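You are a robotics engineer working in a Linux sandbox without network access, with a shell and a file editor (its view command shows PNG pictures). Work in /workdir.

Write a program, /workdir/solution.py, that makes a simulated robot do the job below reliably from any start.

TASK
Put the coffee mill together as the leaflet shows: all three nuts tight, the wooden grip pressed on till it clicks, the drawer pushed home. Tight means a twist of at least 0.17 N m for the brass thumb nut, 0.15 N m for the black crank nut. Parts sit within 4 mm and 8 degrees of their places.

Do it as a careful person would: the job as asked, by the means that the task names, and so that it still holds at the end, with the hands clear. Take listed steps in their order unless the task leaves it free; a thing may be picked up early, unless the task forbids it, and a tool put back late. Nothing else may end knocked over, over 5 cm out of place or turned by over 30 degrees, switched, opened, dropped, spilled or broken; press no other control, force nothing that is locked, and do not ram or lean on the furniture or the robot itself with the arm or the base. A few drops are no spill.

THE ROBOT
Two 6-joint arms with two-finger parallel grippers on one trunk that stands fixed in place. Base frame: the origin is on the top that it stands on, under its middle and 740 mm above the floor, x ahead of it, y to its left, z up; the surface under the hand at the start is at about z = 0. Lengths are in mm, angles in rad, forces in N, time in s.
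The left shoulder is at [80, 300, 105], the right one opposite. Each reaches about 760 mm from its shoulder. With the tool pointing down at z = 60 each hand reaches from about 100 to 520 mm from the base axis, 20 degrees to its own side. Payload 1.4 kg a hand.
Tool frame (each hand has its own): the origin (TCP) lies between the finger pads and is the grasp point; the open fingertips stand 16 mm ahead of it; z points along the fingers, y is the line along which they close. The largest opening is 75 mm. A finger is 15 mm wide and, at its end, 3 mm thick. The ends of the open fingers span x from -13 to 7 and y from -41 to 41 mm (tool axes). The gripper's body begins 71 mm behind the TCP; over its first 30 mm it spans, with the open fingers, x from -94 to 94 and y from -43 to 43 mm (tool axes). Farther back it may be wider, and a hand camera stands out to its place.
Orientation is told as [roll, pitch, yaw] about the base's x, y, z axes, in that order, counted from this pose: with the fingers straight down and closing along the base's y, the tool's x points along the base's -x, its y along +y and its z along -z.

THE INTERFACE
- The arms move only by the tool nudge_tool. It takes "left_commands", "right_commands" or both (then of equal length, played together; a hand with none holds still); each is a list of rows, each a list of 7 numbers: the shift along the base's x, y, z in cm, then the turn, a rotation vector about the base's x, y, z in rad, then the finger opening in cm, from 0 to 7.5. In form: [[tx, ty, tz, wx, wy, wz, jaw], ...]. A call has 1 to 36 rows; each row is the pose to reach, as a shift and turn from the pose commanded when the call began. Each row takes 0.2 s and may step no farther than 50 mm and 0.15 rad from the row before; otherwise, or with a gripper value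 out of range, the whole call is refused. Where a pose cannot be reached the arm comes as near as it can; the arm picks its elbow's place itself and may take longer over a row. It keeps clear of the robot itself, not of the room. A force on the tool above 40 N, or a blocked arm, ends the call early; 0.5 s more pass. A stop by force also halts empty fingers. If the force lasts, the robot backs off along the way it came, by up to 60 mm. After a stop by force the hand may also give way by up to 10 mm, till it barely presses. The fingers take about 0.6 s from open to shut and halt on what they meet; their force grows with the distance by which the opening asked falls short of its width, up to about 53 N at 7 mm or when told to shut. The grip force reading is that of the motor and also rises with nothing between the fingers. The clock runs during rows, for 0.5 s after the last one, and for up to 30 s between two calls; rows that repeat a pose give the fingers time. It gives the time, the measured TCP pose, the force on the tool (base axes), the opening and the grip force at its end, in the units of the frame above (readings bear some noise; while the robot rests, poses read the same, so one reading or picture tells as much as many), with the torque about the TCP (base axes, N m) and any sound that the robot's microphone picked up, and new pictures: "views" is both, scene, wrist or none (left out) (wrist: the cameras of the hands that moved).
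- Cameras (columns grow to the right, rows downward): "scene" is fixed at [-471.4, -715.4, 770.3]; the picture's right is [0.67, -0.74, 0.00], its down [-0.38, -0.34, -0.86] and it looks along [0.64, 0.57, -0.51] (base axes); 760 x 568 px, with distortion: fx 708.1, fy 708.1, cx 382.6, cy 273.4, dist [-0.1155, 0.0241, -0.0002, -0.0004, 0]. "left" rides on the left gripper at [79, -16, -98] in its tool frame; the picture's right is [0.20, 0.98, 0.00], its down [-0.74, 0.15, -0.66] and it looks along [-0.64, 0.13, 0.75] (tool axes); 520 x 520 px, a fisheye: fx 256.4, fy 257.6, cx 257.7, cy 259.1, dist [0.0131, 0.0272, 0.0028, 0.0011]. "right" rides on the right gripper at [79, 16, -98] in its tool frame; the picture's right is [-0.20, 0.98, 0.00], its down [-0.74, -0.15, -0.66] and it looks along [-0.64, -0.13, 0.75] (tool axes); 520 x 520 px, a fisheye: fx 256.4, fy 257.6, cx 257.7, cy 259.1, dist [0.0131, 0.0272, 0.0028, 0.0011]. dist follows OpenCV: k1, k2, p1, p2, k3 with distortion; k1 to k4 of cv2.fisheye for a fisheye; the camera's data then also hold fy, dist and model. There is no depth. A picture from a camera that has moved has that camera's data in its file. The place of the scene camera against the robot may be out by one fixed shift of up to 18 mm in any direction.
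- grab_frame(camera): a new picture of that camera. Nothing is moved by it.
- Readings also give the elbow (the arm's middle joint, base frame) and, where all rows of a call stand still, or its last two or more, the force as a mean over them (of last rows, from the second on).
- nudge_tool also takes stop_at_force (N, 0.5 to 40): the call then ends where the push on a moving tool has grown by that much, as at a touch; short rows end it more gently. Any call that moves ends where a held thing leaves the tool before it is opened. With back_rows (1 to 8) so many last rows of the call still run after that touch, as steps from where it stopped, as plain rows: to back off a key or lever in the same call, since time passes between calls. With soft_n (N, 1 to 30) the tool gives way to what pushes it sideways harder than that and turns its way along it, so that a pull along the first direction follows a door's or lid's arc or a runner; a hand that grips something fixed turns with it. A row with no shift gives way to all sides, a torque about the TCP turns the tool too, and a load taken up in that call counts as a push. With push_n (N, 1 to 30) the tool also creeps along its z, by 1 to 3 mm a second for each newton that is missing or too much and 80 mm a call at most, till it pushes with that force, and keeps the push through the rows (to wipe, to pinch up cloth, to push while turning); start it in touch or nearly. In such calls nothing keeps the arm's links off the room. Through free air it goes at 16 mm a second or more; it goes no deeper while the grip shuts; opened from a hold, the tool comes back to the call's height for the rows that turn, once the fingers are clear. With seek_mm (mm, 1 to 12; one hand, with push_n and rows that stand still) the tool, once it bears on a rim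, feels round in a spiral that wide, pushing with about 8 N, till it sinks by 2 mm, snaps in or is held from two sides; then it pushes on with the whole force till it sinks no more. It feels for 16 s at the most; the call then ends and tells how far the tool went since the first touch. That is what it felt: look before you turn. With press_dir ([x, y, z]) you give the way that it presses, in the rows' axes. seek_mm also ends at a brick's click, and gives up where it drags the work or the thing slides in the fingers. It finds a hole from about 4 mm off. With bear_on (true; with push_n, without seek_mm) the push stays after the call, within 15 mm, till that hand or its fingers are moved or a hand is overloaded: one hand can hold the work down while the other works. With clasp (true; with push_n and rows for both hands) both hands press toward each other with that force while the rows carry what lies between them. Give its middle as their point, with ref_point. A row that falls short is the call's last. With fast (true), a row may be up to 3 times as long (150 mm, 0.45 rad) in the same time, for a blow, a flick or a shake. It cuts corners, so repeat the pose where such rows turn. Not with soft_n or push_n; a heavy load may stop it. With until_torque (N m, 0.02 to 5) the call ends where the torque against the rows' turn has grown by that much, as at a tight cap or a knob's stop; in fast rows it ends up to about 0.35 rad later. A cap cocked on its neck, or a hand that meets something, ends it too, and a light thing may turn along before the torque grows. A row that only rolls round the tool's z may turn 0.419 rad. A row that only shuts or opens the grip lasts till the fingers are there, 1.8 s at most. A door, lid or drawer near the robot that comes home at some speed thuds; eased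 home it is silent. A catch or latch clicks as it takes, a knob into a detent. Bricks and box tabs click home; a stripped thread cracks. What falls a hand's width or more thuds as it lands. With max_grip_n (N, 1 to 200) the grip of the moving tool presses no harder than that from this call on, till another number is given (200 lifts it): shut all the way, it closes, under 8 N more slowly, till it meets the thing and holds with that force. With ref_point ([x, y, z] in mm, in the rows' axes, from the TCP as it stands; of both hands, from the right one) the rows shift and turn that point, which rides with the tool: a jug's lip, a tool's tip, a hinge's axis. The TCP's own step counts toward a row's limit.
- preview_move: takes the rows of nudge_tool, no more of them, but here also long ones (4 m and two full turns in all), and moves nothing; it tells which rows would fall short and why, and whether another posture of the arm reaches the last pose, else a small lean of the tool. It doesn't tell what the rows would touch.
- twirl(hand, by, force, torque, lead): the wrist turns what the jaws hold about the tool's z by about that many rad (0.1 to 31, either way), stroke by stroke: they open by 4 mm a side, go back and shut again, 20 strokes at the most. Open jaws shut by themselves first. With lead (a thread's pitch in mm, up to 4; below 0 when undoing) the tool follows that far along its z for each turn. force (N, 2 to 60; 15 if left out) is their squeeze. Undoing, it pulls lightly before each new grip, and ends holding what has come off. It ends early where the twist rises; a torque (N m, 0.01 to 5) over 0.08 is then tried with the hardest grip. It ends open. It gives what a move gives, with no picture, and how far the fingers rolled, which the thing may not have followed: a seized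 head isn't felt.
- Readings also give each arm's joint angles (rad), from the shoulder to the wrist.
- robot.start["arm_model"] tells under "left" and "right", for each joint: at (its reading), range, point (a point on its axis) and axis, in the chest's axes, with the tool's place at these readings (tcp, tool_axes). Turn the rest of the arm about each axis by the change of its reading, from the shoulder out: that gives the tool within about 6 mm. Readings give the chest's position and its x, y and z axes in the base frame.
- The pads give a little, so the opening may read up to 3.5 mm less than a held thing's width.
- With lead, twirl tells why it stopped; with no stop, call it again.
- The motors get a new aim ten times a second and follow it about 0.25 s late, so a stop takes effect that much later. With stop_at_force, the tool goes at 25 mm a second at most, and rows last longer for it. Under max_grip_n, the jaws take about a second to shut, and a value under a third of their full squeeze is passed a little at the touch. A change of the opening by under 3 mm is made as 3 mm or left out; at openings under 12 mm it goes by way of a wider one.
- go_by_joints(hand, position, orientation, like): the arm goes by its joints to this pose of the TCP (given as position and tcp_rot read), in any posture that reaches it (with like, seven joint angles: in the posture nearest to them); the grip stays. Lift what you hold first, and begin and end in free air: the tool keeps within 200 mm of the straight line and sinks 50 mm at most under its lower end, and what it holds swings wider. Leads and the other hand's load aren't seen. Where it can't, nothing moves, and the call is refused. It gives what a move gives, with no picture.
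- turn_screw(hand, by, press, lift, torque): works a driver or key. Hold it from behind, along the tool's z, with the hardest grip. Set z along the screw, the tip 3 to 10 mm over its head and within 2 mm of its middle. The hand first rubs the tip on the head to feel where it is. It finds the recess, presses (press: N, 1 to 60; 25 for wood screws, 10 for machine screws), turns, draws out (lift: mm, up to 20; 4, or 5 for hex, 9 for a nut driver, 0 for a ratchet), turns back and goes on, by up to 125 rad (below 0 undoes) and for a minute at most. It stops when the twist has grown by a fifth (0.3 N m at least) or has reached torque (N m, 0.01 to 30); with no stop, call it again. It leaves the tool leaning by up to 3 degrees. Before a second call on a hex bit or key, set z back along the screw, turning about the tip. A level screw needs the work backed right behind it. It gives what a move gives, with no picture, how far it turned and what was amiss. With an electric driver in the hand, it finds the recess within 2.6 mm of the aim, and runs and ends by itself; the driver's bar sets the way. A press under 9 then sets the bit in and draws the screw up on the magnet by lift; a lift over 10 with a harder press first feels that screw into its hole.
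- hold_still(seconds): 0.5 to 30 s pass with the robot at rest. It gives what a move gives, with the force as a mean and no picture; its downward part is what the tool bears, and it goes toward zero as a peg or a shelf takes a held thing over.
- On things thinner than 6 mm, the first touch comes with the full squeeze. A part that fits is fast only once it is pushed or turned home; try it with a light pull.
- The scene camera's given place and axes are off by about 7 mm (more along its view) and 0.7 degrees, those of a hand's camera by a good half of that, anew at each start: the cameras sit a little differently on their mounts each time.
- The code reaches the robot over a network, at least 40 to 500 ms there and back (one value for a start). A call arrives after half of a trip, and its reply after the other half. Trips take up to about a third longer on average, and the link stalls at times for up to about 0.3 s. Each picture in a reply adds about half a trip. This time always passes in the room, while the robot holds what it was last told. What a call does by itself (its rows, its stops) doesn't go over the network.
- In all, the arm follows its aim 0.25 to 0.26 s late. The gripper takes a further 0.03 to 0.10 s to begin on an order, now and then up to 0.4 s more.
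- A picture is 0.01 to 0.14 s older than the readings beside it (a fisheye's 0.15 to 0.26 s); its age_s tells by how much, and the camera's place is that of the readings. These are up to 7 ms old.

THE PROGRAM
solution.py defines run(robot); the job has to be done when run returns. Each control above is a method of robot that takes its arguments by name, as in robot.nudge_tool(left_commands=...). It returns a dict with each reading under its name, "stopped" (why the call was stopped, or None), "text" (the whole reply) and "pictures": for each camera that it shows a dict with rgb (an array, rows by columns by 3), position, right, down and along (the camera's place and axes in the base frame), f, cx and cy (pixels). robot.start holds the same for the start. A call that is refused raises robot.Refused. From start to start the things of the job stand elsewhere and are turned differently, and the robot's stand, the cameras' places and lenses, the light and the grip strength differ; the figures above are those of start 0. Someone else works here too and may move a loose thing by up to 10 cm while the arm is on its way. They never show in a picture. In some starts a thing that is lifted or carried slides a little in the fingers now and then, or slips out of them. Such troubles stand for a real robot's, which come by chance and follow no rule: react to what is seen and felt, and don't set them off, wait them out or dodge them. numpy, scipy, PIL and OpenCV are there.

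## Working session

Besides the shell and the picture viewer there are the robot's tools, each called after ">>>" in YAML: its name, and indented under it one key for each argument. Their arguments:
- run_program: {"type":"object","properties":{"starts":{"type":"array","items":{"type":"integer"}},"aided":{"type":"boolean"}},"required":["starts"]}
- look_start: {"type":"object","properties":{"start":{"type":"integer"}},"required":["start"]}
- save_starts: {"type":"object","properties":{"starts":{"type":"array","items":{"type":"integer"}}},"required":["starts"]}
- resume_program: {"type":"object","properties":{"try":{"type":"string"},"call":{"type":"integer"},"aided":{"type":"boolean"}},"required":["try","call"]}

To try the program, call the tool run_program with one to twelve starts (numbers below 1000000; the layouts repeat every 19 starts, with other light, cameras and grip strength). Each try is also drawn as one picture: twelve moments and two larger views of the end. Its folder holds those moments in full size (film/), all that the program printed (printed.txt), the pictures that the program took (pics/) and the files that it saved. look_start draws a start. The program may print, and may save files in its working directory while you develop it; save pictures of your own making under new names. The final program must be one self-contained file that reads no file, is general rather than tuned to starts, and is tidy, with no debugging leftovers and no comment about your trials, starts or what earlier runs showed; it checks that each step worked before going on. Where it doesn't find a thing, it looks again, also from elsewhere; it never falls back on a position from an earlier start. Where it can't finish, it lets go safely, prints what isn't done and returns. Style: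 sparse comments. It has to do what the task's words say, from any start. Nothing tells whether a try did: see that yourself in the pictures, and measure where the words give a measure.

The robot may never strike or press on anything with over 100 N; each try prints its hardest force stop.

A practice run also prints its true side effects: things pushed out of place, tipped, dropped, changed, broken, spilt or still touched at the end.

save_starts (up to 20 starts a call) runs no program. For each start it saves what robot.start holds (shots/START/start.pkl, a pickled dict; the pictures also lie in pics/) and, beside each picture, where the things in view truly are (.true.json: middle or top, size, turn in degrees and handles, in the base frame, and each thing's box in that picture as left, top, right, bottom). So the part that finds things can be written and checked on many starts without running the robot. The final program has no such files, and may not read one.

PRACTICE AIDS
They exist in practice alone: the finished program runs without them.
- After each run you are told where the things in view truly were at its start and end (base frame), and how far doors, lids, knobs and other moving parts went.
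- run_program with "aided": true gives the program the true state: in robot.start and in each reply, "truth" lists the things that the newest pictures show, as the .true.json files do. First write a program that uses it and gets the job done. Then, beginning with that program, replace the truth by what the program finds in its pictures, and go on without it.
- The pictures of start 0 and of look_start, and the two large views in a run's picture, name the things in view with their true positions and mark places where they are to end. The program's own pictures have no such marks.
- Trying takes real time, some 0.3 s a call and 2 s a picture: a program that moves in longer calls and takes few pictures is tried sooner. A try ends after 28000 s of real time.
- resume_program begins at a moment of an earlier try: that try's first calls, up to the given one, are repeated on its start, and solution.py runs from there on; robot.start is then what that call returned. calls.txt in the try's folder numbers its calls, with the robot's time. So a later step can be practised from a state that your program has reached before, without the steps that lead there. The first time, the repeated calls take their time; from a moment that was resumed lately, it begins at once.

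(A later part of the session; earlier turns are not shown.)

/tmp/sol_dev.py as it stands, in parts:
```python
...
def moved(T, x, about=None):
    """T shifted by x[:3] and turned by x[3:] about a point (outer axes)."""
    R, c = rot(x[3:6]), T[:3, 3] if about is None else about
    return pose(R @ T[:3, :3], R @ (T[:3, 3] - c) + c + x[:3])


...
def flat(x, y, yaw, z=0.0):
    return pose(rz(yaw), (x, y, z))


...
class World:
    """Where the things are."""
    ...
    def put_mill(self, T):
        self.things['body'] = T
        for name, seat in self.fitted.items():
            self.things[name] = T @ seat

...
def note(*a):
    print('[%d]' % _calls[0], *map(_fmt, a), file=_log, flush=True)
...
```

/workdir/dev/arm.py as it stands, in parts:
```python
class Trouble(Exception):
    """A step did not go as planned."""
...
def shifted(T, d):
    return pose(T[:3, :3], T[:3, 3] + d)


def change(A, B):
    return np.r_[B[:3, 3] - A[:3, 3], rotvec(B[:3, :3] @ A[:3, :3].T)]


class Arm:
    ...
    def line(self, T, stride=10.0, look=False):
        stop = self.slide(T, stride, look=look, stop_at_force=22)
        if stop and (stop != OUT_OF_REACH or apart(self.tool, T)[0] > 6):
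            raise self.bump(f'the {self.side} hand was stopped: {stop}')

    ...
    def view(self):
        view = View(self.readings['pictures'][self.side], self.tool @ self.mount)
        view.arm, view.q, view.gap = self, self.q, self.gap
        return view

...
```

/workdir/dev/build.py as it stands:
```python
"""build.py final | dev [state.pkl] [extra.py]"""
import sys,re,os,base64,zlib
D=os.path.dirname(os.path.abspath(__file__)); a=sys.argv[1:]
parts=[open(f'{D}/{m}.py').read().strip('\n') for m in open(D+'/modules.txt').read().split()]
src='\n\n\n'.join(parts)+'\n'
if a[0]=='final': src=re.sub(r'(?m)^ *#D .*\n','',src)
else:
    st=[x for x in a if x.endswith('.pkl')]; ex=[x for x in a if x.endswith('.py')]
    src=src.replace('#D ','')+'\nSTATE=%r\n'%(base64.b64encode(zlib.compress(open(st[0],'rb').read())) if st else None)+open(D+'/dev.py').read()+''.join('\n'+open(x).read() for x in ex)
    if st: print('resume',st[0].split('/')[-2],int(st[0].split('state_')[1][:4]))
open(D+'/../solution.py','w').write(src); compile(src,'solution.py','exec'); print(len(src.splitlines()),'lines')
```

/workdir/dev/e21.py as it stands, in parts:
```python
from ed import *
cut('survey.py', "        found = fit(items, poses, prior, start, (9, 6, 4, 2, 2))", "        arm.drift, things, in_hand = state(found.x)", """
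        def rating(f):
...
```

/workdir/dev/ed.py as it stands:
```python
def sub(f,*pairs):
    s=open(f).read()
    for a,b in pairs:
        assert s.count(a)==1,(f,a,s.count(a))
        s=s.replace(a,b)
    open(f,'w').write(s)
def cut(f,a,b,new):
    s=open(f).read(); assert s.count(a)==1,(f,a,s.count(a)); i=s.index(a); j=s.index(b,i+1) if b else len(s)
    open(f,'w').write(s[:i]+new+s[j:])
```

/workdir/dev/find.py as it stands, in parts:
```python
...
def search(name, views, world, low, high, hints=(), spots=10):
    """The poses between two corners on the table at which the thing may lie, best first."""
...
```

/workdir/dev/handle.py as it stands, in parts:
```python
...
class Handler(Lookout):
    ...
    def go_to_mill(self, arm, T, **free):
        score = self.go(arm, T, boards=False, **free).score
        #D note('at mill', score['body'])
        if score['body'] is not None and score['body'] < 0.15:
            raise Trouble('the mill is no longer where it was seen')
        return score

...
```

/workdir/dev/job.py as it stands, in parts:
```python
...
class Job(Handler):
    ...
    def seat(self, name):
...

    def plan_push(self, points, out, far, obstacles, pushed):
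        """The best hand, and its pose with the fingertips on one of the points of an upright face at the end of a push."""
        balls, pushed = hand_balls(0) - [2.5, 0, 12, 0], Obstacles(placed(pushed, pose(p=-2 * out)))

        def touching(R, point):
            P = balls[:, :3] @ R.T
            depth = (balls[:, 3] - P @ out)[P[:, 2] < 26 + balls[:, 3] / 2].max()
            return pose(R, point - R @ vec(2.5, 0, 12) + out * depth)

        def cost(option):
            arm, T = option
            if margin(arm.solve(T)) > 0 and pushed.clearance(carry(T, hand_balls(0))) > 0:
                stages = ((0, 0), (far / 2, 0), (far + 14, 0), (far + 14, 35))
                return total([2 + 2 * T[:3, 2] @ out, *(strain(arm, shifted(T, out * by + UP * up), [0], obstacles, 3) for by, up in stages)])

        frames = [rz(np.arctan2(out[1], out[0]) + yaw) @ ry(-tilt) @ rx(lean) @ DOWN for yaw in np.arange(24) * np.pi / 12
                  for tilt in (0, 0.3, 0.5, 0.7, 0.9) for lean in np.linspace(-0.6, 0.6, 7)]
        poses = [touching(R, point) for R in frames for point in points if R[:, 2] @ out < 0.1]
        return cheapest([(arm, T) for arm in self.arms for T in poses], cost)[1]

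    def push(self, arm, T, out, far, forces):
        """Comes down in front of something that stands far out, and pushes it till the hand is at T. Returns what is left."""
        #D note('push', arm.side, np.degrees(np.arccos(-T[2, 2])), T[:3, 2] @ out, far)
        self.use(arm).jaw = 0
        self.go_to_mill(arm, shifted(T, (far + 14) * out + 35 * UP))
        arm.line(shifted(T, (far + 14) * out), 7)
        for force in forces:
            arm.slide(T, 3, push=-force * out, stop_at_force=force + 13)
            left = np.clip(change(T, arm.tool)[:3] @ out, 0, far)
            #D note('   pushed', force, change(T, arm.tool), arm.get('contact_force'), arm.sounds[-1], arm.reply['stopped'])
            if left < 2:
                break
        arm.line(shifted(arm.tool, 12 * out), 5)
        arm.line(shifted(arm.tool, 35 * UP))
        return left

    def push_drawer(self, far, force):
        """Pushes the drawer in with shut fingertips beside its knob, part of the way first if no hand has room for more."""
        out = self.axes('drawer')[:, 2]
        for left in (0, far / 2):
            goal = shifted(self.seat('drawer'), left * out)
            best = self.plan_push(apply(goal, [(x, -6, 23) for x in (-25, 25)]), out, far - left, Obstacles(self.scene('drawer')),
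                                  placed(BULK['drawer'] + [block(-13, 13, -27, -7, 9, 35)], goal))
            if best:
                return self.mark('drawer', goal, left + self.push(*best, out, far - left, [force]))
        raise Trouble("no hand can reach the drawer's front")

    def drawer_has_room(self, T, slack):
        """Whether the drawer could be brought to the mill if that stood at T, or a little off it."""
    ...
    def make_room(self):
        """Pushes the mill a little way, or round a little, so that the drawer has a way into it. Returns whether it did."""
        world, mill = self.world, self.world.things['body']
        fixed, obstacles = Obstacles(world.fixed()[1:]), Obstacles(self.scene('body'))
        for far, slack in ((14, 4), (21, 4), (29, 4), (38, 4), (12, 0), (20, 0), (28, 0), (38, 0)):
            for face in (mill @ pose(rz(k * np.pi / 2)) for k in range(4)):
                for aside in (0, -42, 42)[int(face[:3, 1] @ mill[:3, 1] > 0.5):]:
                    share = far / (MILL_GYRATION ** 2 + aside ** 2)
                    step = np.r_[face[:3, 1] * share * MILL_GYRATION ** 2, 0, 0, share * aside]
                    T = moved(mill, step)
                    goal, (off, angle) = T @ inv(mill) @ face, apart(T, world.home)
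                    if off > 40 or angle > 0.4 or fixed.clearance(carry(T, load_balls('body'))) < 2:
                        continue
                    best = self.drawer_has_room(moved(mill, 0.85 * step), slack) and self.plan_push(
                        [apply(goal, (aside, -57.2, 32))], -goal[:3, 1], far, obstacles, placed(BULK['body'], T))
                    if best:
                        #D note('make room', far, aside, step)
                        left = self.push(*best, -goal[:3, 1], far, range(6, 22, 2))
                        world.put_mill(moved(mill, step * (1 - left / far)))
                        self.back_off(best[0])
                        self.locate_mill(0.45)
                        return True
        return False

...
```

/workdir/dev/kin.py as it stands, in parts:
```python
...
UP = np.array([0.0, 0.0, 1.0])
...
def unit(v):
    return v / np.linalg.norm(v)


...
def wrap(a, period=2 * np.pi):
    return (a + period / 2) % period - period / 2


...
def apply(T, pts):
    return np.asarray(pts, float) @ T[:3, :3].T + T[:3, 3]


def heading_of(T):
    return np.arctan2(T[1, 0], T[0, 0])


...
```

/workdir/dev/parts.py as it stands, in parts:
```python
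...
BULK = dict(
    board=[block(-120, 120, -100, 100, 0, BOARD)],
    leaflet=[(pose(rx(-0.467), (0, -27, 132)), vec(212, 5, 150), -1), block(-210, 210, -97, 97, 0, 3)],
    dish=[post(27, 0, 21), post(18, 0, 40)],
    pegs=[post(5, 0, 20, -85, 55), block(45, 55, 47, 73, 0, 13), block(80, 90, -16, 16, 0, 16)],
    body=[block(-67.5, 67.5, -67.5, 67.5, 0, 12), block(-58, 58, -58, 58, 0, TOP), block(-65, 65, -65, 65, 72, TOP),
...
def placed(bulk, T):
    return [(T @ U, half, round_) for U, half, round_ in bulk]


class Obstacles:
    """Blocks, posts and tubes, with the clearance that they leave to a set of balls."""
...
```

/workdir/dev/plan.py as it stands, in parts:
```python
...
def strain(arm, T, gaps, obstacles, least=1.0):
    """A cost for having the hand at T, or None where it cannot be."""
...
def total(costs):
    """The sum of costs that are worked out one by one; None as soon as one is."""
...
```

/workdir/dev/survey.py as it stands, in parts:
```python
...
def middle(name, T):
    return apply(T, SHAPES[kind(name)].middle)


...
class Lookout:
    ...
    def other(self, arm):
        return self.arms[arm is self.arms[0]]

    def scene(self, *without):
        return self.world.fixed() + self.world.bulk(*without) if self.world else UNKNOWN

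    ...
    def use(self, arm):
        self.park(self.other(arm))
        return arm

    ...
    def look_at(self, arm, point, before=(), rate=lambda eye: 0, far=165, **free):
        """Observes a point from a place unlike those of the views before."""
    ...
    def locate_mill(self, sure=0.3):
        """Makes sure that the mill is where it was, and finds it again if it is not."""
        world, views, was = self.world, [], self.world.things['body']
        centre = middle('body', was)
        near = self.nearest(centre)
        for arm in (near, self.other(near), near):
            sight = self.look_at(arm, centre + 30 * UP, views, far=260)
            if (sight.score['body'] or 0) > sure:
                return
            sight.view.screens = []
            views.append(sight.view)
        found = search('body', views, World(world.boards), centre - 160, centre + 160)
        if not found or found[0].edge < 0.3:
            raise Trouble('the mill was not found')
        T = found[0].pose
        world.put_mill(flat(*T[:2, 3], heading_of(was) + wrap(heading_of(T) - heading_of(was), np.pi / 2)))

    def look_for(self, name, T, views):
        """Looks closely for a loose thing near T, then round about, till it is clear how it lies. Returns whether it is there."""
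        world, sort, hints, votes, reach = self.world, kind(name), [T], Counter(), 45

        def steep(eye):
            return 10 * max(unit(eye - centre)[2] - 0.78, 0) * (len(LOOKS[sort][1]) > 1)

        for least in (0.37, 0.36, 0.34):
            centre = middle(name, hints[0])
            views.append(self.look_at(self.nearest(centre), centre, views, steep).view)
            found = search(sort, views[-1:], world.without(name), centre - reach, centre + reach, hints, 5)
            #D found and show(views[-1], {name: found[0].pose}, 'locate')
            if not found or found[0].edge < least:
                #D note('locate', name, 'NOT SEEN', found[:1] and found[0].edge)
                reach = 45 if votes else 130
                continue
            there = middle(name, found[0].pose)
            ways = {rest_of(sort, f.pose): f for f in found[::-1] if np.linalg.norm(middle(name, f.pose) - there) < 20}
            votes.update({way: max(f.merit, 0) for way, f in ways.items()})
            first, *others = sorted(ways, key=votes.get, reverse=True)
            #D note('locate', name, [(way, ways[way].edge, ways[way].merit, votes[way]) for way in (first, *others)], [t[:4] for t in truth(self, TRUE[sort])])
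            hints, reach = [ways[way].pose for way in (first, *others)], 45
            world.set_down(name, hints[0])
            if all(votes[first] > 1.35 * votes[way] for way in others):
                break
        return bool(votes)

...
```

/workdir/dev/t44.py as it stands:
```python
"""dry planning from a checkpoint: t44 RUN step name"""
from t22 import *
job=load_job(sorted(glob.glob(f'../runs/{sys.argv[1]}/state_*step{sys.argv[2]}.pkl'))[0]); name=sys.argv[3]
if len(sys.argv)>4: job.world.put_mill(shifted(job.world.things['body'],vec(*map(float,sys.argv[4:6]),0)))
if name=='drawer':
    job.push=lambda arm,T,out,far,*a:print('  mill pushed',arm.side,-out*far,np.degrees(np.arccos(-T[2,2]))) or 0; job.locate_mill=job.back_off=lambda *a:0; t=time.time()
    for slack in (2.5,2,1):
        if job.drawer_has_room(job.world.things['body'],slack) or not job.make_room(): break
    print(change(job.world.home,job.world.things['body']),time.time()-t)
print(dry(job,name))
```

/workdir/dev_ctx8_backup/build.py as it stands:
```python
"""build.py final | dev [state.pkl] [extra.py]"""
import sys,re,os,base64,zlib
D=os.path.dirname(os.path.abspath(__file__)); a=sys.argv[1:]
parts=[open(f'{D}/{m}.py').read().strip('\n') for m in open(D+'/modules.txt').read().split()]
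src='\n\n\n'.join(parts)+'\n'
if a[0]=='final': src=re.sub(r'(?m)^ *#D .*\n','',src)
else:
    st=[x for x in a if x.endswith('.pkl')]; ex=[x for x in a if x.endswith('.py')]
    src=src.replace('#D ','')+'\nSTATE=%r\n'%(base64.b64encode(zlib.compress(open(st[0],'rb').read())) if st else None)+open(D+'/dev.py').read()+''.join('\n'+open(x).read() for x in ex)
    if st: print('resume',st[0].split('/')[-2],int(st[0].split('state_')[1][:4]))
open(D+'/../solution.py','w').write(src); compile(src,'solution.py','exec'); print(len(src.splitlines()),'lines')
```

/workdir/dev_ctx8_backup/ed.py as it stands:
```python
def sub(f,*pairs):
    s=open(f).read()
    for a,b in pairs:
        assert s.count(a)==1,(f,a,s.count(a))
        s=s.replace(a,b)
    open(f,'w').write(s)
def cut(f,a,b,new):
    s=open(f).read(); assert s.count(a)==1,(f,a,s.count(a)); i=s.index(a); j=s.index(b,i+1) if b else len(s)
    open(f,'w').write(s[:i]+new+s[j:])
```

```bash
cd /workdir/dev; cat > e22.py <<'EOF'
from ed import *
sub('job.py',
("""                    best = self.drawer_has_room(moved(mill, 0.85 * step), slack) and self.plan_push(
                        [apply(goal, (aside, -57.2, 32))], -goal[:3, 1], far, obstacles, placed(BULK['body'], T))
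                    if best:
                        #D note('make room', far, aside, step)
                        left = self.push(*best, -goal[:3, 1], far, range(6, 22, 2))
                        world.put_mill(moved(mill, step * (1 - left / far)))
""","""                    first, last = (apply(U, (aside, -57.2, 32)) for U in (face, goal))
                    way = unit(first - last), np.linalg.norm(first - last)
                    best = self.drawer_has_room(moved(mill, 0.85 * step), slack) and self.plan_push([last], *way, obstacles, placed(BULK['body'], T))
                    if best:
                        #D note('make room', far, aside, step)
                        left = self.push(*best, *way, range(6, 22, 2))
                        world.put_mill(moved(mill, step * (1 - left / way[1])))
"""))
cut('survey.py',"        for arm in (near, self.other(near), near):\n            sight = self.look_at(arm, centre + 30","    def look_for(","""        for arm in (near, self.other(near)) * 2:
            sight = self.look_at(arm, middle('body', world.things['body']) + 30 * UP, views, far=260)
            if (sight.score['body'] or 0) > sure:
                return
            sight.view.screens = []
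            views.append(sight.view)
            found = search('body', views, World(world.boards), centre - 160, centre + 160)
            T = found[0].pose if found and found[0].edge > 0.24 else was
            world.put_mill(flat(*T[:2, 3], heading_of(was) + wrap(heading_of(T) - heading_of(was), np.pi / 2)))
        raise Trouble('the mill was not found')

""")
EOF
python e22.py; python build.py dev; grep -n "def locate_mill" -A18 survey.py; ls ../runs | tail -40; ./py t44.py 048_start161 13 drawer
```

```text
2896 lines
329:    def locate_mill(self, sure=0.3):
330-        """Makes sure that the mill is where it was, and finds it again if it is not."""
331-        world, views, was = self.world, [], self.world.things['body']
332-        centre = middle('body', was)
333-        near = self.nearest(centre)
334-        for arm in (near, self.other(near)) * 2:
335-            sight = self.look_at(arm, middle('body', world.things['body']) + 30 * UP, views, far=260)
336-            if (sight.score['body'] or 0) > sure:
337-                return
338-            sight.view.screens = []
339-            views.append(sight.view)
340-            found = search('body', views, World(world.boards), centre - 160, centre + 160)
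341-            T = found[0].pose if found and found[0].edge > 0.24 else was
342-            world.put_mill(flat(*T[:2, 3], heading_of(was) + wrap(heading_of(T) - heading_of(was), np.pi / 2)))
343-        raise Trouble('the mill was not found')
344-
345-    def look_for(self, name, T, views):
346-        """Looks closely for a loose thing near T, then round about, till it is clear how it lies. Returns whether it is there."""
347-        world, sort, hints, votes, reach = self.world, kind(name), [T], Counter(), 45
041_start62
041_start63
041_start64
041_start65
041_start66
041_start67
041_start69
042_start78
042_start79
042_start80
042_start81
042_start82
042_start83
042_start84
042_start85
042_start86
042_start88
044_start133
044_start134
044_start144
044_start145
044_start146
044_start147
044_start148
044_start149
044_start150
044_start151
045_start134
046_start134
047_start134
048_start152
048_start153
048_start154
048_start155
048_start156
048_start157
048_start158
048_start159
048_start160
048_start161
  mill pushed right [14.51  5.58 -0.  ] 34.37746770784939
[13.64 -0.37  0.    0.    0.   -0.11] 2.6979899406433105
l>0(0)@[270 413] l 3.1 tilt 0/0 4s
```

```bash
cd /workdir/dev; ls ../runs/048_start161/state*; python build.py dev ../runs/048_start161/state_0618_step13.pkl; sed -n 615,622p ../runs/048_start161/calls.txt | cut -c1-150
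```

```text
../runs/048_start161/state_0000_step0.pkl
../runs/048_start161/state_0023_step1.pkl
../runs/048_start161/state_0038_step2.pkl
../runs/048_start161/state_0055_step3.pkl
../runs/048_start161/state_0081_step4.pkl
../runs/048_start161/state_0168_step5.pkl
../runs/048_start161/state_0331_step6.pkl
../runs/048_start161/state_0359_step7.pkl
../runs/048_start161/state_0376_step8.pkl
../runs/048_start161/state_0396_step9.pkl
../runs/048_start161/state_0413_step10.pkl
../runs/048_start161/state_0561_step11.pkl
../runs/048_start161/state_0599_gripon.pkl
../runs/048_start161/state_0610_step12.pkl
../runs/048_start161/state_0618_step13.pkl
../runs/048_start161/state_0632_trouble.pkl
../runs/048_start161/state_0661_trouble.pkl
../runs/048_start161/state_0677_trouble.pkl
../runs/048_start161/state_0693_trouble.pkl
../runs/048_start161/state_0709_trouble.pkl
../runs/048_start161/state_0725_trouble.pkl
../runs/048_start161/state_0741_trouble.pkl
../runs/048_start161/state_0757_crash.pkl
resume 048_start161 618
2896 lines
615 1932.3 s nudge_tool
616 1933.4 s nudge_tool
617 1934.7 s nudge_tool
618 1937.2 s nudge_tool
619 1960.3 s nudge_tool
620 1962.9 s nudge_tool
621 1967.4 s nudge_tool
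622 1968.9 s nudge_tool
```

>>> resume_program:
  try: "048_start161"
  call: 618
  aided: true

```text
start 161: the program ran to its end; ended at 2526 s after 158 calls; force stops 0; side effects: none; picture: runs/049_start161/film.png
truly, at the start (base frame, mm): coffee mill body middle [209.0, 121.0, 49.0], turned -92.0 degrees; ring burr middle [148.0, 247.0, 16.0], turned 61.0 degrees; burr spindle middle [180.0, 345.0, 64.0], turned -90.0 degrees; copper hopper middle [280.0, 256.0, 34.0], turned 169.0 degrees; spindle bush middle [290.0, 18.0, 9.0], turned 140.0 degrees; hopper cover middle [212.0, -14.0, 15.0], turned -110.0 degrees; mill crank middle [317.0, -176.0, 19.0], turned -150.0 degrees; brass washer middle [230.0, -195.0, 18.0], turned -90.0 degrees; grounds drawer middle [204.0, 422.0, 31.0], turned -90.0 degrees; brass thumb nut middle [129.0, 19.0, 10.0], turned -44.0 degrees; brass thumb nut middle [165.0, -85.0, 18.0], turned -90.0 degrees; black crank nut middle [328.0, -35.0, 20.0], turned 171.0 degrees; wooden crank grip middle [166.0, -129.0, 21.0], turned 4.0 degrees; table football ball middle [269.0, -328.0, 22.0], turned 65.0 degrees; small ball dish middle [269.0, -328.0, 10.0], turned -115.0 degrees; burr board middle [230.0, 350.0, 17.0], turned -90.0 degrees
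truly, at the end (base frame, mm): coffee mill body middle [228.0, 124.0, 49.0], turned -87.0 degrees; burr spindle middle [227.0, 123.0, 118.0], turned 177.0 degrees; copper hopper middle [228.0, 124.0, 110.0], turned 137.0 degrees; hopper cover middle [226.0, 124.0, 143.0], turned -124.0 degrees; mill crank middle [229.0, 81.0, 164.0], turned -88.0 degrees; brass washer middle [227.0, 123.0, 163.0], turned 65.0 degrees; grounds drawer middle [204.0, 123.0, 35.0], turned -87.0 degrees; brass thumb nut middle [277.0, 79.0, 98.0], turned -19.0 degrees; brass thumb nut middle [178.0, 168.0, 98.0], turned -47.0 degrees; black crank nut middle [227.0, 123.0, 177.0], turned -97.0 degrees; wooden crank grip middle [231.0, 38.0, 178.0], turned 177.0 degrees; red-striped towel middle [296.0, 571.0, 20.0], its own corners [[391.0, 648.0, 2.0], [324.0, 563.0, 1.0], [233.0, 493.0, 1.0], [249.0, 680.0, 1.0]], 24% lying open; table football ball middle [269.0, -328.0, 22.0], turned 65.0 degrees; burr board middle [230.0, 350.0, 17.0], turned -90.0 degrees; small ball dish middle [269.0, -328.0, 10.0], turned -115.0 degrees
776 calls; ['642 no hand can bring the drawer to its place', '682 no hand can bring the drawer to its place']
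```

```bash
cd /workdir/dev; ./lg 049_start161 200 618 800 | cut -c1-170
```

```text
[618] ===== 13 drawer
[618] ---- checkpoint step13
[618] make room 14 -42 [ 9.39 -0.28 0. ][ 0. 0. -6.3]
[618] push right 34.38 -0.49 15.54
[619] at mill 0.58
[621] pushed 6 [-8.07 8.69 -0.85][2.2 2.1 1. ] [-11.70 -7 2.20] None
[622] pushed 8 [-5.34 10.96 -0.26][2.7 2. 1.2] [-13.30 1.50 3] None
[629] make room 21 42 [14.06 -0.99 0. ][0. 0. 9.4]
[629] push right 34.38 -0.40 23.45
[632] at mill 0.58
[634] pushed 6 [-9.96 -5.72 -8.5 ][-0.6 3.2 -0.9] [-13.40 4.30 1.90] None
[635] pushed 8 [-5.74 -9.08 -6.79][-1.5 2.6 -1.2] [-10.30 -2.80 -1.60] None
[642] locate drawer [(0 0.59 7.14 7.14)] [([204 422 31] [8 54] -90 0)]
[642] TROUBLE no hand can bring the drawer to its place
[642] ---- checkpoint trouble
[644] make room 14 -42 [9.39 0.19 0. ][ 0. 0. -6.3]
[644] push right 34.38 -0.49 15.54
[647] at mill 0.52
[649] pushed 6 [-5.97 10.8 0.18][2.6 1.7 0.9] [-10.30 -5.10 0.30] None
[656] make room 14 -42 [ 9.4 -0.01 0. ][ 0. 0. -6.3]
[656] push right 34.38 -0.49 15.54
[659] at mill 0.68
[661] pushed 6 [-4.99 11.2 -0.4 ][2.4 1.5 0.9] [-11.10 -4.60 1.80] None
[668] make room 14 42 [ 9.39 -0.25 0. ][0. 0. 6.3]
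[668] push right 34.38 -0.40 15.54
[671] at mill 0.58
[673] pushed 6 [-8.15 -3.56 -6.8 ][-0.2 2.7 -1.1] [-13.20 1.60 2.60] None
[674] pushed 8 [-4.99 -5.34 -5.83][-0.8 2.6 -1. ] [-11.80 2.50 -1] None
[675] pushed 10 [-3.73 -8.13 -6.16][-1.5 2.4 -1. ] [-12 4.10 -0.90] None
[682] locate drawer [(0 0.58 7.22 7.22)] [([204 422 31] [8 54] -90 0)]
[682] TROUBLE no hand can bring the drawer to its place
[682] ---- checkpoint trouble
[684] make room 14 -42 [9.39 0.14 0. ][ 0. 0. -6.3]
[684] push right 34.38 -0.49 15.54
[687] at mill 0.49
[689] pushed 6 [-4.64 11.99 1.55][2.8 1.6 0.8] [-11.40 -5 -0.50] None
[696] make room 14 42 [ 9.39 -0.14 0. ][0. 0. 6.3]
[696] push right 34.38 -0.40 15.54
[698] at mill 0.58
[700] pushed 6 [-8. -3.91 -4.17][-0.1 2.9 -0.3] [-14.70 4.70 3] None
[701] pushed 8 [-6.31 -5.31 -4.6 ][-0.6 2.9 -0.5] [-12.20 -2.20 3.40] None
[702] pushed 10 [-1.65 -9.57 -3.63][-1.9 1.7 -0.7] [-10.10 -0.80 0.70] None
[709] locate drawer [(0 0.59 7.45 7.45)] [([204 422 31] [8 54] -90 0)]
[709] shift drawer 0.86 -> left [270. 413.91 8. ] -10 3.37 10.86 10 0
[713] gripped drawer 55.50 55.40 [-0.32 1.1 -1.02][ 0.1 0.2 -0.2]
[713] in hand [-1.69 -0.31 0.13][-0. -0.8 -1.3] 0.22
[717] put down drawer [-2.4 -2.36 2.01][-0.5 0.2 0. ] 0.83
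[720] locate drawer [(0 0.52 6.24 6.24)] [([271 410 31] [8 54] 51 0)]
[720] plan drawer left 5.53 10.01 10 [-2.17 -1.45 49.79]
[724] gripped drawer 10.80 11.30 [ 0.25 0.84 -1.51][-0.1 -0. -0.2]
[724] in hand [-0.08 -0.21 -1.19][ 0.3 -0.1 0. ] 0.26
[727] at mill 0.61
[728] watch right [ -66.39 -248.28 68.48] [ 0.45 -0.6 -0.66]
[728] cross [0.65 0.61] [-0.51 0.67 1.24][-0.4 0.2 -0.3] 1.47
[729] at [ -2.14 7.08 105.2 ] 0.71 [-1 -0.20 -0.30] [([100 119 42] [18 65] -87 0)]
[729] back [ -2.22 -10.7 5.95]
[730] at [ -1.58 3.35 100.66] 0.12 [-0.10 1.40 1.10] [([104 119 38] [15 62] -87 1)]
[730] back [-1.4 -6.16 3.18]
[732] cross [0.67 0.59] [-0.02 0.43 0.3 ][-0.4 0.2 -0.2] 0.41
[732] at [-1.94 1.18 98.23] 0.49 [0.30 0.70 1.60] [([106 120 36] [12 60] -87 1)]
[732] back [-2.01 -3.73 1.76]
[733] at [-1.84 0.91 96.29] 0.17 [-1.40 -2.50 0.70] [([108 119 36] [12 60] -87 1)]
[733] back [-1.51 -1.79 0.65]
[734] at [-1.33 1. 96.75] 0.28 [0.60 2.80 -2.60] [([108 119 36] [12 60] -87 1)]
[734] back [-1.11 -2.25 0.59]
[735] at [-0.98 0.72 97.66] 0.31 [0.50 -1.20 -0.60] [([107 119 36] [12 60] -86 1)]
[735] back [-1.09 -3.16 0.37]
[736] at [-0.27 0.99 95.3 ] 1.40 [-6.70 -2.90 4.50] [([110 119 35] [12 59] -85 0)]
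[736] HELD UP
[738] at [ -2.2 4.54 103.23] 0.48 [0.60 -0.30 -2.10] [([102 120 39] [15 63] -86 1)]
[738] back [-2.81 -8.74 3.85]
[739] at [ -1.78 2.64 101.45] 0.33 [-0.20 -0.60 -0.30] [([103 119 37] [13 61] -87 1)]
[739] back [-1.91 -6.95 2.79]
[741] cross [0.67 0.59] [-0.12 0.54 0.57][-0.5 0.2 -0.2] 0.71
[741] at [-0.29 0.16 97.55] 0.52 [-0.70 -3 0.40] [([107 118 35] [11 59] -87 1)]
[741] back [-0.5 -3.05 1.02]
[742] at [ 1.52 0.21 94.73] 1.27 [-8.10 -1.40 7.40] [([110 117 35] [12 59] -85 1)]
[742] HELD UP
[744] at [ -2.66 7.06 102.74] 1.79 [1.10 0.40 -2.10] [([102 121 41] [17 66] -86 1)]
[744] back [-4.15 -8.29 4.11]
[745] at [ -2.63 4.86 102.68] 0.59 [1 -1.80 0.20] [([102 120 39] [16 63] -87 1)]
[745] back [-3.07 -8.18 4.2 ]
[747] cross [0.67 0.6 ] [-0.05 0.48 0.36][-0.4 0.2 -0.2] 0.48
[747] at [ -1.26 3.28 100.06] 0.49 [-1.20 -1.70 1] [([104 119 39] [15 63] -87 1)]
[747] back [-1.27 -5.56 4.03]
[748] at [-0.67 3.33 96.38] 0.30 [-1.10 0.40 -0.90] [([108 119 38] [15 62] -87 1)]
[748] back [-1.04 -1.88 3.22]
[749] at [-2.13 1.22 97.07] 0.44 [1.30 0.90 -0.80] [([108 120 36] [12 60] -87 1)]
[749] back [-2.14 -2.57 0.87]
[750] at [-2.18 0.82 98.46] 0.27 [1.20 -1.50 0.50] [([106 120 36] [12 60] -87 1)]
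[750] back [-2.31 -3.96 0.98]
[751] at [ 0.15 2.32 95.94] 2.20 [-7.20 -2.90 4] [([110 119 36] [12 61] -85 1)]
[751] HELD UP
[753] at [ -1.59 5.11 103.44] 0.83 [1.40 1.60 -2.20] [([101 119 40] [17 63] -86 0)]
[753] back [-2.06 -8.95 3.8 ]
[754] at [ -0.68 3.2 101.36] 0.16 [0.40 0.10 1.20] [([104 118 38] [14 62] -86 1)]
[754] back [-1.27 -6.86 3.13]
[756] cross [0.67 0.58] [-0.14 0.57 0.59][-0.5 0.2 -0.2] 0.74
[756] at [ 1.27 0.56 98.97] 0.74 [-0.50 0.80 -0.40] [([106 116 36] [12 60] -87 1)]
[756] back [ 1.52 -4.48 1.5 ]
[757] at [ 0.39 -0.04 82.42] 0.27 [-1.40 -1.90 0.80] [([122 118 35] [12 59] -87 0)]
[758] at [-0.14 -1. 67.12] 0.31 [-0.70 2.40 -0.20] [([136 120 35] [12 58] -87 0)]
[759] at [-0.23 -1.91 42.61] 0.62 [-0.90 2 -2.40] [([161 121 35] [12 58] -87 0)]
[762] ---- checkpoint drawerin
[764] guesses drawer [6.24 6.19 2.07][104. 94.6 92.8]
[764] drawer 6.24 [-1.26 -1.66 42.41] [([159 121 35] [7 63] -87 5) ([228 124 49] [0 97] -87 0)]
[764] push right 22.92 -0.19 42.41
[767] restart 0.20 [0.5 0.5 0.23 0.06 0.07 0.04 0.11]
[767] at mill 0.50
[769] pushed 3.50 [ 2.94 -0.24 0.54][ 0.2 -0.8 -0.4] [-4.40 -3.80 0.70] None
[774] guesses drawer [4.69 4.61 2.13][ 27.2 -7.6 -12.4]
[774] drawer 4.69 [-0.73 1.77 2.59] [([204 123 35] [12 58] -87 0) ([228 124 49] [0 97] -87 0)]
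[774] guesses knob [ 1.79 1.69 -0.09 -0.09]
[774] knob 1.79 [-0.36 0.01 -0.26]
[776] ---- checkpoint end
```

```bash
cd /workdir/dev; cat > e23.py <<'EOF'
from ed import *
sub('job.py',
("""    def plan_push(self, points, out, far, obstacles, pushed):""","""    def plan_push(self, points, out, way, obstacles, pushed):"""),
("""                stages = ((0, 0), (far / 2, 0), (far + 14, 0), (far + 14, 35))
                return total([2 + 2 * T[:3, 2] @ out, *(strain(arm, shifted(T, out * by + UP * up), [0], obstacles, 3) for by, up in stages)])
""","""                stages = (0 * way, way / 2, way + 14 * out, way + 14 * out + 35 * UP)
                return total([2 + 2 * T[:3, 2] @ out, *(strain(arm, shifted(T, by), [0], obstacles, 3) for by in stages)])
"""),
("""    def push(self, arm, T, out, far, forces):
        \"\"\"Comes down in front of something that stands far out, and pushes it till the hand is at T. Returns what is left.\"\"\"
        #D note('push', arm.side, np.degrees(np.arccos(-T[2, 2])), T[:3, 2] @ out, far)
        self.use(arm).jaw = 0
        self.go_to_mill(arm, shifted(T, (far + 14) * out + 35 * UP))
        arm.line(shifted(T, (far + 14) * out), 7)
""","""    def push(self, arm, T, out, way, forces):
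        \"\"\"Comes down before a face that stands some way out, and pushes it till the hand is at T. Returns the share left.\"\"\"
        #D note('push', arm.side, np.degrees(np.arccos(-T[2, 2])), T[:3, 2] @ out, way)
        self.use(arm).jaw = 0
        self.go_to_mill(arm, shifted(T, way + 14 * out + 35 * UP))
        arm.line(shifted(T, way + 14 * out), 7)
"""),
("""            left = np.clip(change(T, arm.tool)[:3] @ out, 0, far)
""","""            left = change(T, arm.tool)[:3] @ out
"""),
("""        arm.line(shifted(arm.tool, 35 * UP))
        return left
""","""        arm.line(shifted(arm.tool, 35 * UP))
        return np.clip(left / max(way @ out, 1), 0, 1)
"""),
("""            goal = shifted(self.seat('drawer'), left * out)
            best = self.plan_push(apply(goal, [(x, -6, 23) for x in (-25, 25)]), out, far - left, Obstacles(self.scene('drawer')),
""","""            goal, way = shifted(self.seat('drawer'), left * out), (far - left) * out
            best = self.plan_push(apply(goal, [(x, -6, 23) for x in (-25, 25)]), out, way, Obstacles(self.scene('drawer')),
"""),
("""left + self.push(*best, out, far - left, [force]))""","""left + (far - left) * self.push(*best, out, way, [force]))"""),
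("""                    first, last = (apply(U, (aside, -57.2, 32)) for U in (face, goal))
                    way = unit(first - last), np.linalg.norm(first - last)
                    best = self.drawer_has_room(moved(mill, 0.85 * step), slack) and self.plan_push([last], *way, obstacles, placed(BULK['body'], T))
""","""                    first, last = (apply(U, (aside, -57.2, 32)) for U in (face, goal))
                    best = self.drawer_has_room(moved(mill, 0.85 * step), slack) and self.plan_push(
                        [last], -goal[:3, 1], first - last, obstacles, placed(BULK['body'], T))
"""),
("""self.push(*best, *way, range(6, 22, 2))
                        world.put_mill(moved(mill, step * (1 - left / way[1])))""","""self.push(*best, -goal[:3, 1], first - last, range(6, 22, 2))
                        world.put_mill(moved(mill, step * (1 - left)))"""))
EOF
python e23.py; sed -i 's/job.push=lambda arm,T,out,far,\*a:print(.  mill pushed.,arm.side,-out\*far,/job.push=lambda arm,T,out,way,*a:print("  mill pushed",arm.side,-way,/' t44.py; python build.py dev; for r in 048_start161 044_start145 044_start148; do ./py t44.py $r 13 drawer; done;  python build.py dev ../runs/048_start161/state_0618_step13.pkl
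```

```text
2896 lines
  mill pushed right [14.51  5.58 -0.  ] 34.37746770784939
[13.64 -0.37  0.    0.    0.   -0.11] 3.042480707168579
l>0(0)@[270 413] l 3.1 tilt 0/0 4s
  mill pushed right [13.66 -7.42 -0.  ] 50.8574838165129
[10.08 -2.2   0.    0.    0.    0.11] 2.644307851791382
l 6.7 tilt 29/29 0s
  mill pushed right [-15.05  -3.88  -0.  ] 34.37746770784939
[-8.78  2.26  0.    0.    0.   -0.11] 0.7380633354187012
l>0(0)@[165  99] r 1.9 tilt 19/19 8s
resume 048_start161 618
2896 lines
```

>>> resume_program:
  try: "048_start161"
  call: 618
  aided: true

```text
start 161: the program ran to its end; ended at 3194 s after 297 calls; force stops 2, the hardest at 45 N; side effects: visit towel is still touched; picture: runs/050_start161/film.png
truly, at the start (base frame, mm): coffee mill body middle [209.0, 121.0, 49.0], turned -92.0 degrees; ring burr middle [148.0, 247.0, 16.0], turned 61.0 degrees; burr spindle middle [180.0, 345.0, 64.0], turned -90.0 degrees; copper hopper middle [280.0, 256.0, 34.0], turned 169.0 degrees; spindle bush middle [290.0, 18.0, 9.0], turned 140.0 degrees; hopper cover middle [212.0, -14.0, 15.0], turned -110.0 degrees; mill crank middle [317.0, -176.0, 19.0], turned -150.0 degrees; brass washer middle [230.0, -195.0, 18.0], turned -90.0 degrees; grounds drawer middle [204.0, 422.0, 31.0], turned -90.0 degrees; brass thumb nut middle [129.0, 19.0, 10.0], turned -44.0 degrees; brass thumb nut middle [165.0, -85.0, 18.0], turned -90.0 degrees; black crank nut middle [328.0, -35.0, 20.0], turned 171.0 degrees; wooden crank grip middle [166.0, -129.0, 21.0], turned 4.0 degrees; table football ball middle [269.0, -328.0, 22.0], turned 65.0 degrees; small ball dish middle [269.0, -328.0, 10.0], turned -115.0 degrees; burr board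 middle [230.0, 350.0, 17.0], turned -90.0 degrees
truly, at the end (base frame, mm): coffee mill body middle [227.0, 117.0, 49.0], turned -85.0 degrees; copper hopper middle [227.0, 117.0, 110.0], turned 139.0 degrees; hopper cover middle [227.0, 116.0, 143.0], turned -121.0 degrees; mill crank middle [210.0, 77.0, 164.0], turned -113.0 degrees; brass washer middle [226.0, 116.0, 163.0], turned 40.0 degrees; grounds drawer middle [203.0, 116.0, 35.0], turned -85.0 degrees; brass thumb nut middle [278.0, 74.0, 98.0], turned -16.0 degrees; brass thumb nut middle [176.0, 159.0, 98.0], turned -45.0 degrees; black crank nut middle [226.0, 116.0, 177.0], turned -122.0 degrees; wooden crank grip middle [193.0, 37.0, 178.0], turned 152.0 degrees; red-striped towel middle [296.0, 572.0, 19.0], its own corners [[391.0, 648.0, 2.0], [324.0, 563.0, 1.0], [233.0, 493.0, 1.0], [249.0, 680.0, 1.0]], 24% lying open; burr board middle [230.0, 350.0, 17.0], turned -90.0 degrees; table football ball middle [269.0, -328.0, 22.0], turned 65.0 degrees; small ball dish middle [269.0, -328.0, 10.0], turned -115.0 degrees
  File "solution.py", line 2123, in fetch
    plan = planner(self.locate(name))
                   ~~~~~~~~~~~^^^^^^
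  File "solution.py", line 1950, in locate
    raise Trouble(f'the {LABELS[kind(name)]} was not found')
<run_path>.Trouble: the drawer was not found
```

```bash
cd /workdir/dev; ./lg 050_start161 200 618 1000 | grep -v " back \|cross " | cut -c1-190
```

```text
[618] ===== 13 drawer
[618] ---- checkpoint step13
[618] make room 14 -42 [ 9.39 -0.28 0. ][ 0. 0. -6.3]
[618] push right 34.38 -0.28 [-14.51 -5.58 0. ]
[619] restart 0.27 [0.24 0.08 0.16 0.26 0.14 0.29 0.26]
[619] restart 0.27 [0.1 0.12 0.09 0.09 0.09 0.14 0.22 0.23 0.19 0.16 0.17 0.19 0.17 0.03]
[619] at mill 0.27
[621] pushed 6 [-7.71 -2.91 -5.55][-0.8 2.2 0.4] [-13.60 -6.40 3.20] None
[622] pushed 8 [-4.19 -1.53 -5.02][-0.6 1.9 0.3] [-12.40 -2.70 0.50] None
[623] pushed 10 [-0.69 -0.75 -2.85][-0.2 1.4 -0. ] [-11.70 0 -0.80] None
[630] make room 21 42 [14.02 -1.46 0. ][0. 0. 9.4]
[630] push right 22.92 -0.38 [-20.71 11.01 0. ]
[632] at mill 0.56
[634] pushed 6 [-13.86 5.62 -2.32][ 1.2 0.4 -0.9] [0 -4.20 -1.20] stop11: the force on the tool changed by as much as was asked; the commanded pose now lies on the row's line, as far along a
[635] pushed 8 [-8.73 2.23 -1.31][ 0.7 0.1 -1.5] [-0.10 -4.30 -0.90] stop5: the force on the tool changed by as much as was asked; the commanded pose now lies on the row's line, as far along
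[636] pushed 10 [ 5.33 -5.77 1.08][-0.7 -1.1 -1.5] [-12 -1.70 -2.70] None
[643] locate drawer [(0 0.59 7.17 7.17)] [([204 422 31] [8 54] -90 0)]
[643] shift drawer 0.73 -> left [180. -81.09 8. ] 10 2.52 9.27 10 0
[648] gripped drawer 55.20 55.40 [ 1.45 0.4 -0.41][ 0.2 -0.4 0.3]
[648] in hand [ 0.65 0.08 -1.35][-0.5 0.1 -0.4] 0.18
[653] put down drawer [-1.21 1.1 3.65][0. 0.1 0. ] 0.81
[657] locate drawer [(0 0.53 5.63 5.63)] [([183 -80 31] [8 54] -149 0)]
[657] plan drawer right 2.13 19.76 20 [ 2.67 -1.45 46.54]
[661] gripped drawer 11.20 11.30 [-0.22 0.72 -0.19][-0.1 0.1 -0.1]
[661] in hand [-0.37 -0.39 1.74][ 0.5 -0.1 0. ] -0.26
[663] at mill 0.61
[664] watch left [ -6.75 255.72 73.99] [ 0.35 0.76 -0.55]
[665] at [ -1.01 8.6 104.65] 0.91 [0.10 0.10 0.70] [([100 106 43] [20 66] -85 0)]
[666] at [ -0.61 1.28 100.33] 0.35 [-0.10 -2.30 -0.20] [([104 106 36] [12 61] -85 1)]
[668] at [-0.15 0.1 97.31] 0.51 [-0.20 1.90 -0.60] [([107 106 35] [11 60] -85 1)]
[669] at [ 0.03 1.09 83.78] 0.43 [-0.90 -2.80 -1.30] [([121 107 36] [12 60] -85 1)]
[670] at [-1.68 0.76 66.38] 0.27 [0 -4.90 -2.20] [([137 110 36] [12 60] -85 1)]
[671] at [-0.79 0.16 40.59] 0.35 [-0.60 -4.90 -2.40] [([162 111 37] [13 61] -86 1)]
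[673] ---- checkpoint drawerin
[675] guesses drawer [6.06 5.94 2.75][150.5 117.7 103. ]
[675] drawer 6.06 [-0.31 -1.43 40.62] [([161 111 35] [7 63] -85 5) ([227 117 49] [0 97] -85 0)]
[675] push right 22.92 -0.28 [-40.47 -3.54 0. ]
[678] restart 0.32 [0.32 0.32 0.13 0.05 0.05 0.05 0.31]
[678] at mill 0.32
[680] pushed 3.50 [ 4.41 -0. 0.67][ 0.2 -0.7 -0.6] [-3.30 -4.70 0.30] None
[682] TROUBLE there is no free way for the right arm
[682] ---- checkpoint trouble
[688] locate drawer NOT SEEN []
[689] locate drawer NOT SEEN 0.14
[690] locate drawer NOT SEEN []
[711] locate drawer NOT SEEN 0.26
[712] locate drawer NOT SEEN 0.19
[713] locate drawer NOT SEEN 0.25
[714] locate drawer NOT SEEN 0.07
[715] locate drawer NOT SEEN 0.20
[716] locate drawer NOT SEEN 0.16
[717] locate drawer NOT SEEN 0.26
[718] locate drawer NOT SEEN 0.23
[719] locate drawer NOT SEEN 0.23
[719] TROUBLE the drawer was not found
[719] ---- checkpoint trouble
[722] locate drawer NOT SEEN []
[723] locate drawer NOT SEEN []
[724] locate drawer NOT SEEN 0.23
[745] locate drawer NOT SEEN 0.26
[746] locate drawer NOT SEEN 0.25
[747] locate drawer NOT SEEN 0.25
[748] locate drawer NOT SEEN 0.25
[749] locate drawer NOT SEEN 0.23
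[750] locate drawer NOT SEEN 0.26
[751] locate drawer NOT SEEN 0.14
[752] locate drawer NOT SEEN 0.35
[753] locate drawer [(0 0.48 1.51 1.51)] [([203 116 35] [12 58] -85 0)]
[753] shift drawer 11.43 -> right [180. -81.09 8. ] -10 5.87 14.13 10 0
[756] guesses drawer [-1.31 -1.5 -1.56][ -93.8 -100.5 -106.8]
[757] TROUBLE the drawer is no longer where it was seen
[757] ---- checkpoint trouble
[761] locate drawer NOT SEEN 0.11
[762] locate drawer NOT SEEN 0.25
[763] locate drawer NOT SEEN 0.19
[782] TROUBLE the left arm was stopped on its way: stop10: the force on the tool passed its limit at 44 N (the readings are from after the stop); the commanded pose is now the measured one
[782] ---- checkpoint trouble
[785] locate drawer NOT SEEN 0.15
[786] locate drawer NOT SEEN 0.25
[787] locate drawer NOT SEEN 0.25
[809] locate drawer NOT SEEN 0.23
[810] locate drawer NOT SEEN 0.33
[811] locate drawer NOT SEEN 0.26
[813] locate drawer NOT SEEN 0.24
[814] locate drawer NOT SEEN 0.25
[815] locate drawer NOT SEEN 0.24
[816] locate drawer NOT SEEN 0.10
[817] locate drawer NOT SEEN 0.28
[818] locate drawer NOT SEEN 0.13
[818] TROUBLE the drawer was not found
[818] ---- checkpoint trouble
[821] locate drawer NOT SEEN 0.15
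[822] locate drawer NOT SEEN 0.26
[823] locate drawer NOT SEEN []
[845] locate drawer NOT SEEN 0.24
[846] locate drawer NOT SEEN 0.15
[847] locate drawer NOT SEEN 0.29
[849] locate drawer NOT SEEN 0.25
[850] locate drawer NOT SEEN 0.17
[851] locate drawer NOT SEEN 0.24
[852] locate drawer NOT SEEN 0.34
[853] locate drawer NOT SEEN 0.17
[854] locate drawer [(0 0.47 1.91 1.91)] [([203 116 35] [12 58] -85 0)]
[854] shift drawer 8.52 -> left [180. -81.09 8. ] 0 4.68 8.52 0 0
[855] guesses drawer [ 0.61 -1.2 -1.59][ -99.3 -119.8 -125.2]
[856] TROUBLE the drawer is no longer where it was seen
[856] ---- checkpoint trouble
[860] locate drawer NOT SEEN 0.22
[861] locate drawer NOT SEEN 0.23
[862] locate drawer NOT SEEN 0.24
[881] TROUBLE the left arm was stopped on its way: stop9: the force on the tool passed its limit at 45 N (the readings are from after the stop); the commanded pose is now the measured one
[881] ---- checkpoint trouble
[884] locate drawer NOT SEEN 0.28
[885] locate drawer NOT SEEN 0.12
[886] locate drawer NOT SEEN 0.14
[907] locate drawer NOT SEEN 0.11
[908] locate drawer NOT SEEN 0.26
[909] locate drawer NOT SEEN 0.24
[910] locate drawer NOT SEEN 0.26
[911] locate drawer NOT SEEN 0.24
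[912] locate drawer NOT SEEN 0.24
[913] locate drawer NOT SEEN 0.13
[914] locate drawer NOT SEEN 0.22
[915] locate drawer NOT SEEN 0.13
[915] Traceback (most recent call last):
 File "solution.py", line 2890, in run
 try: _run(robot); print(_calls[0], 'calls;', _troubles); checkpoint(_job[0], 'end')
 ~~~~^^^^^^^
 File "solution.py", line 2823, in run
 trouble = job.attempt(*step)
 File "solution.py", line 2803, in attempt
 return steps[0](*steps[1:]) and None
 ~~~~~~~~^^^^^^^^^^^^
 File "solution.py", line 2751, in close_drawer
 self.start_drawer()
 ~~~~~~~~~~~~~~~~~^^
 File "solution.py", line 2615, in start_drawer
 arm, aim = self.bring('drawer')
 ~~~~~~~~~~^^^^^^^^^^
 File "solution.py", line 2221, in bring
 plan = self.fetch(name, self.planner(name, **choice))
 File "solution.py", line 2123, in fetch
 plan = planner(self.locate(name))
 ~~~~~~~~~~~^^^^^^
 File "solution.py", line 1950, in locate
 raise Trouble(f'the {LABELS[kind(name)]} was not found')
<run_path>.Trouble: the drawer was not found

[915] ---- checkpoint crash
```

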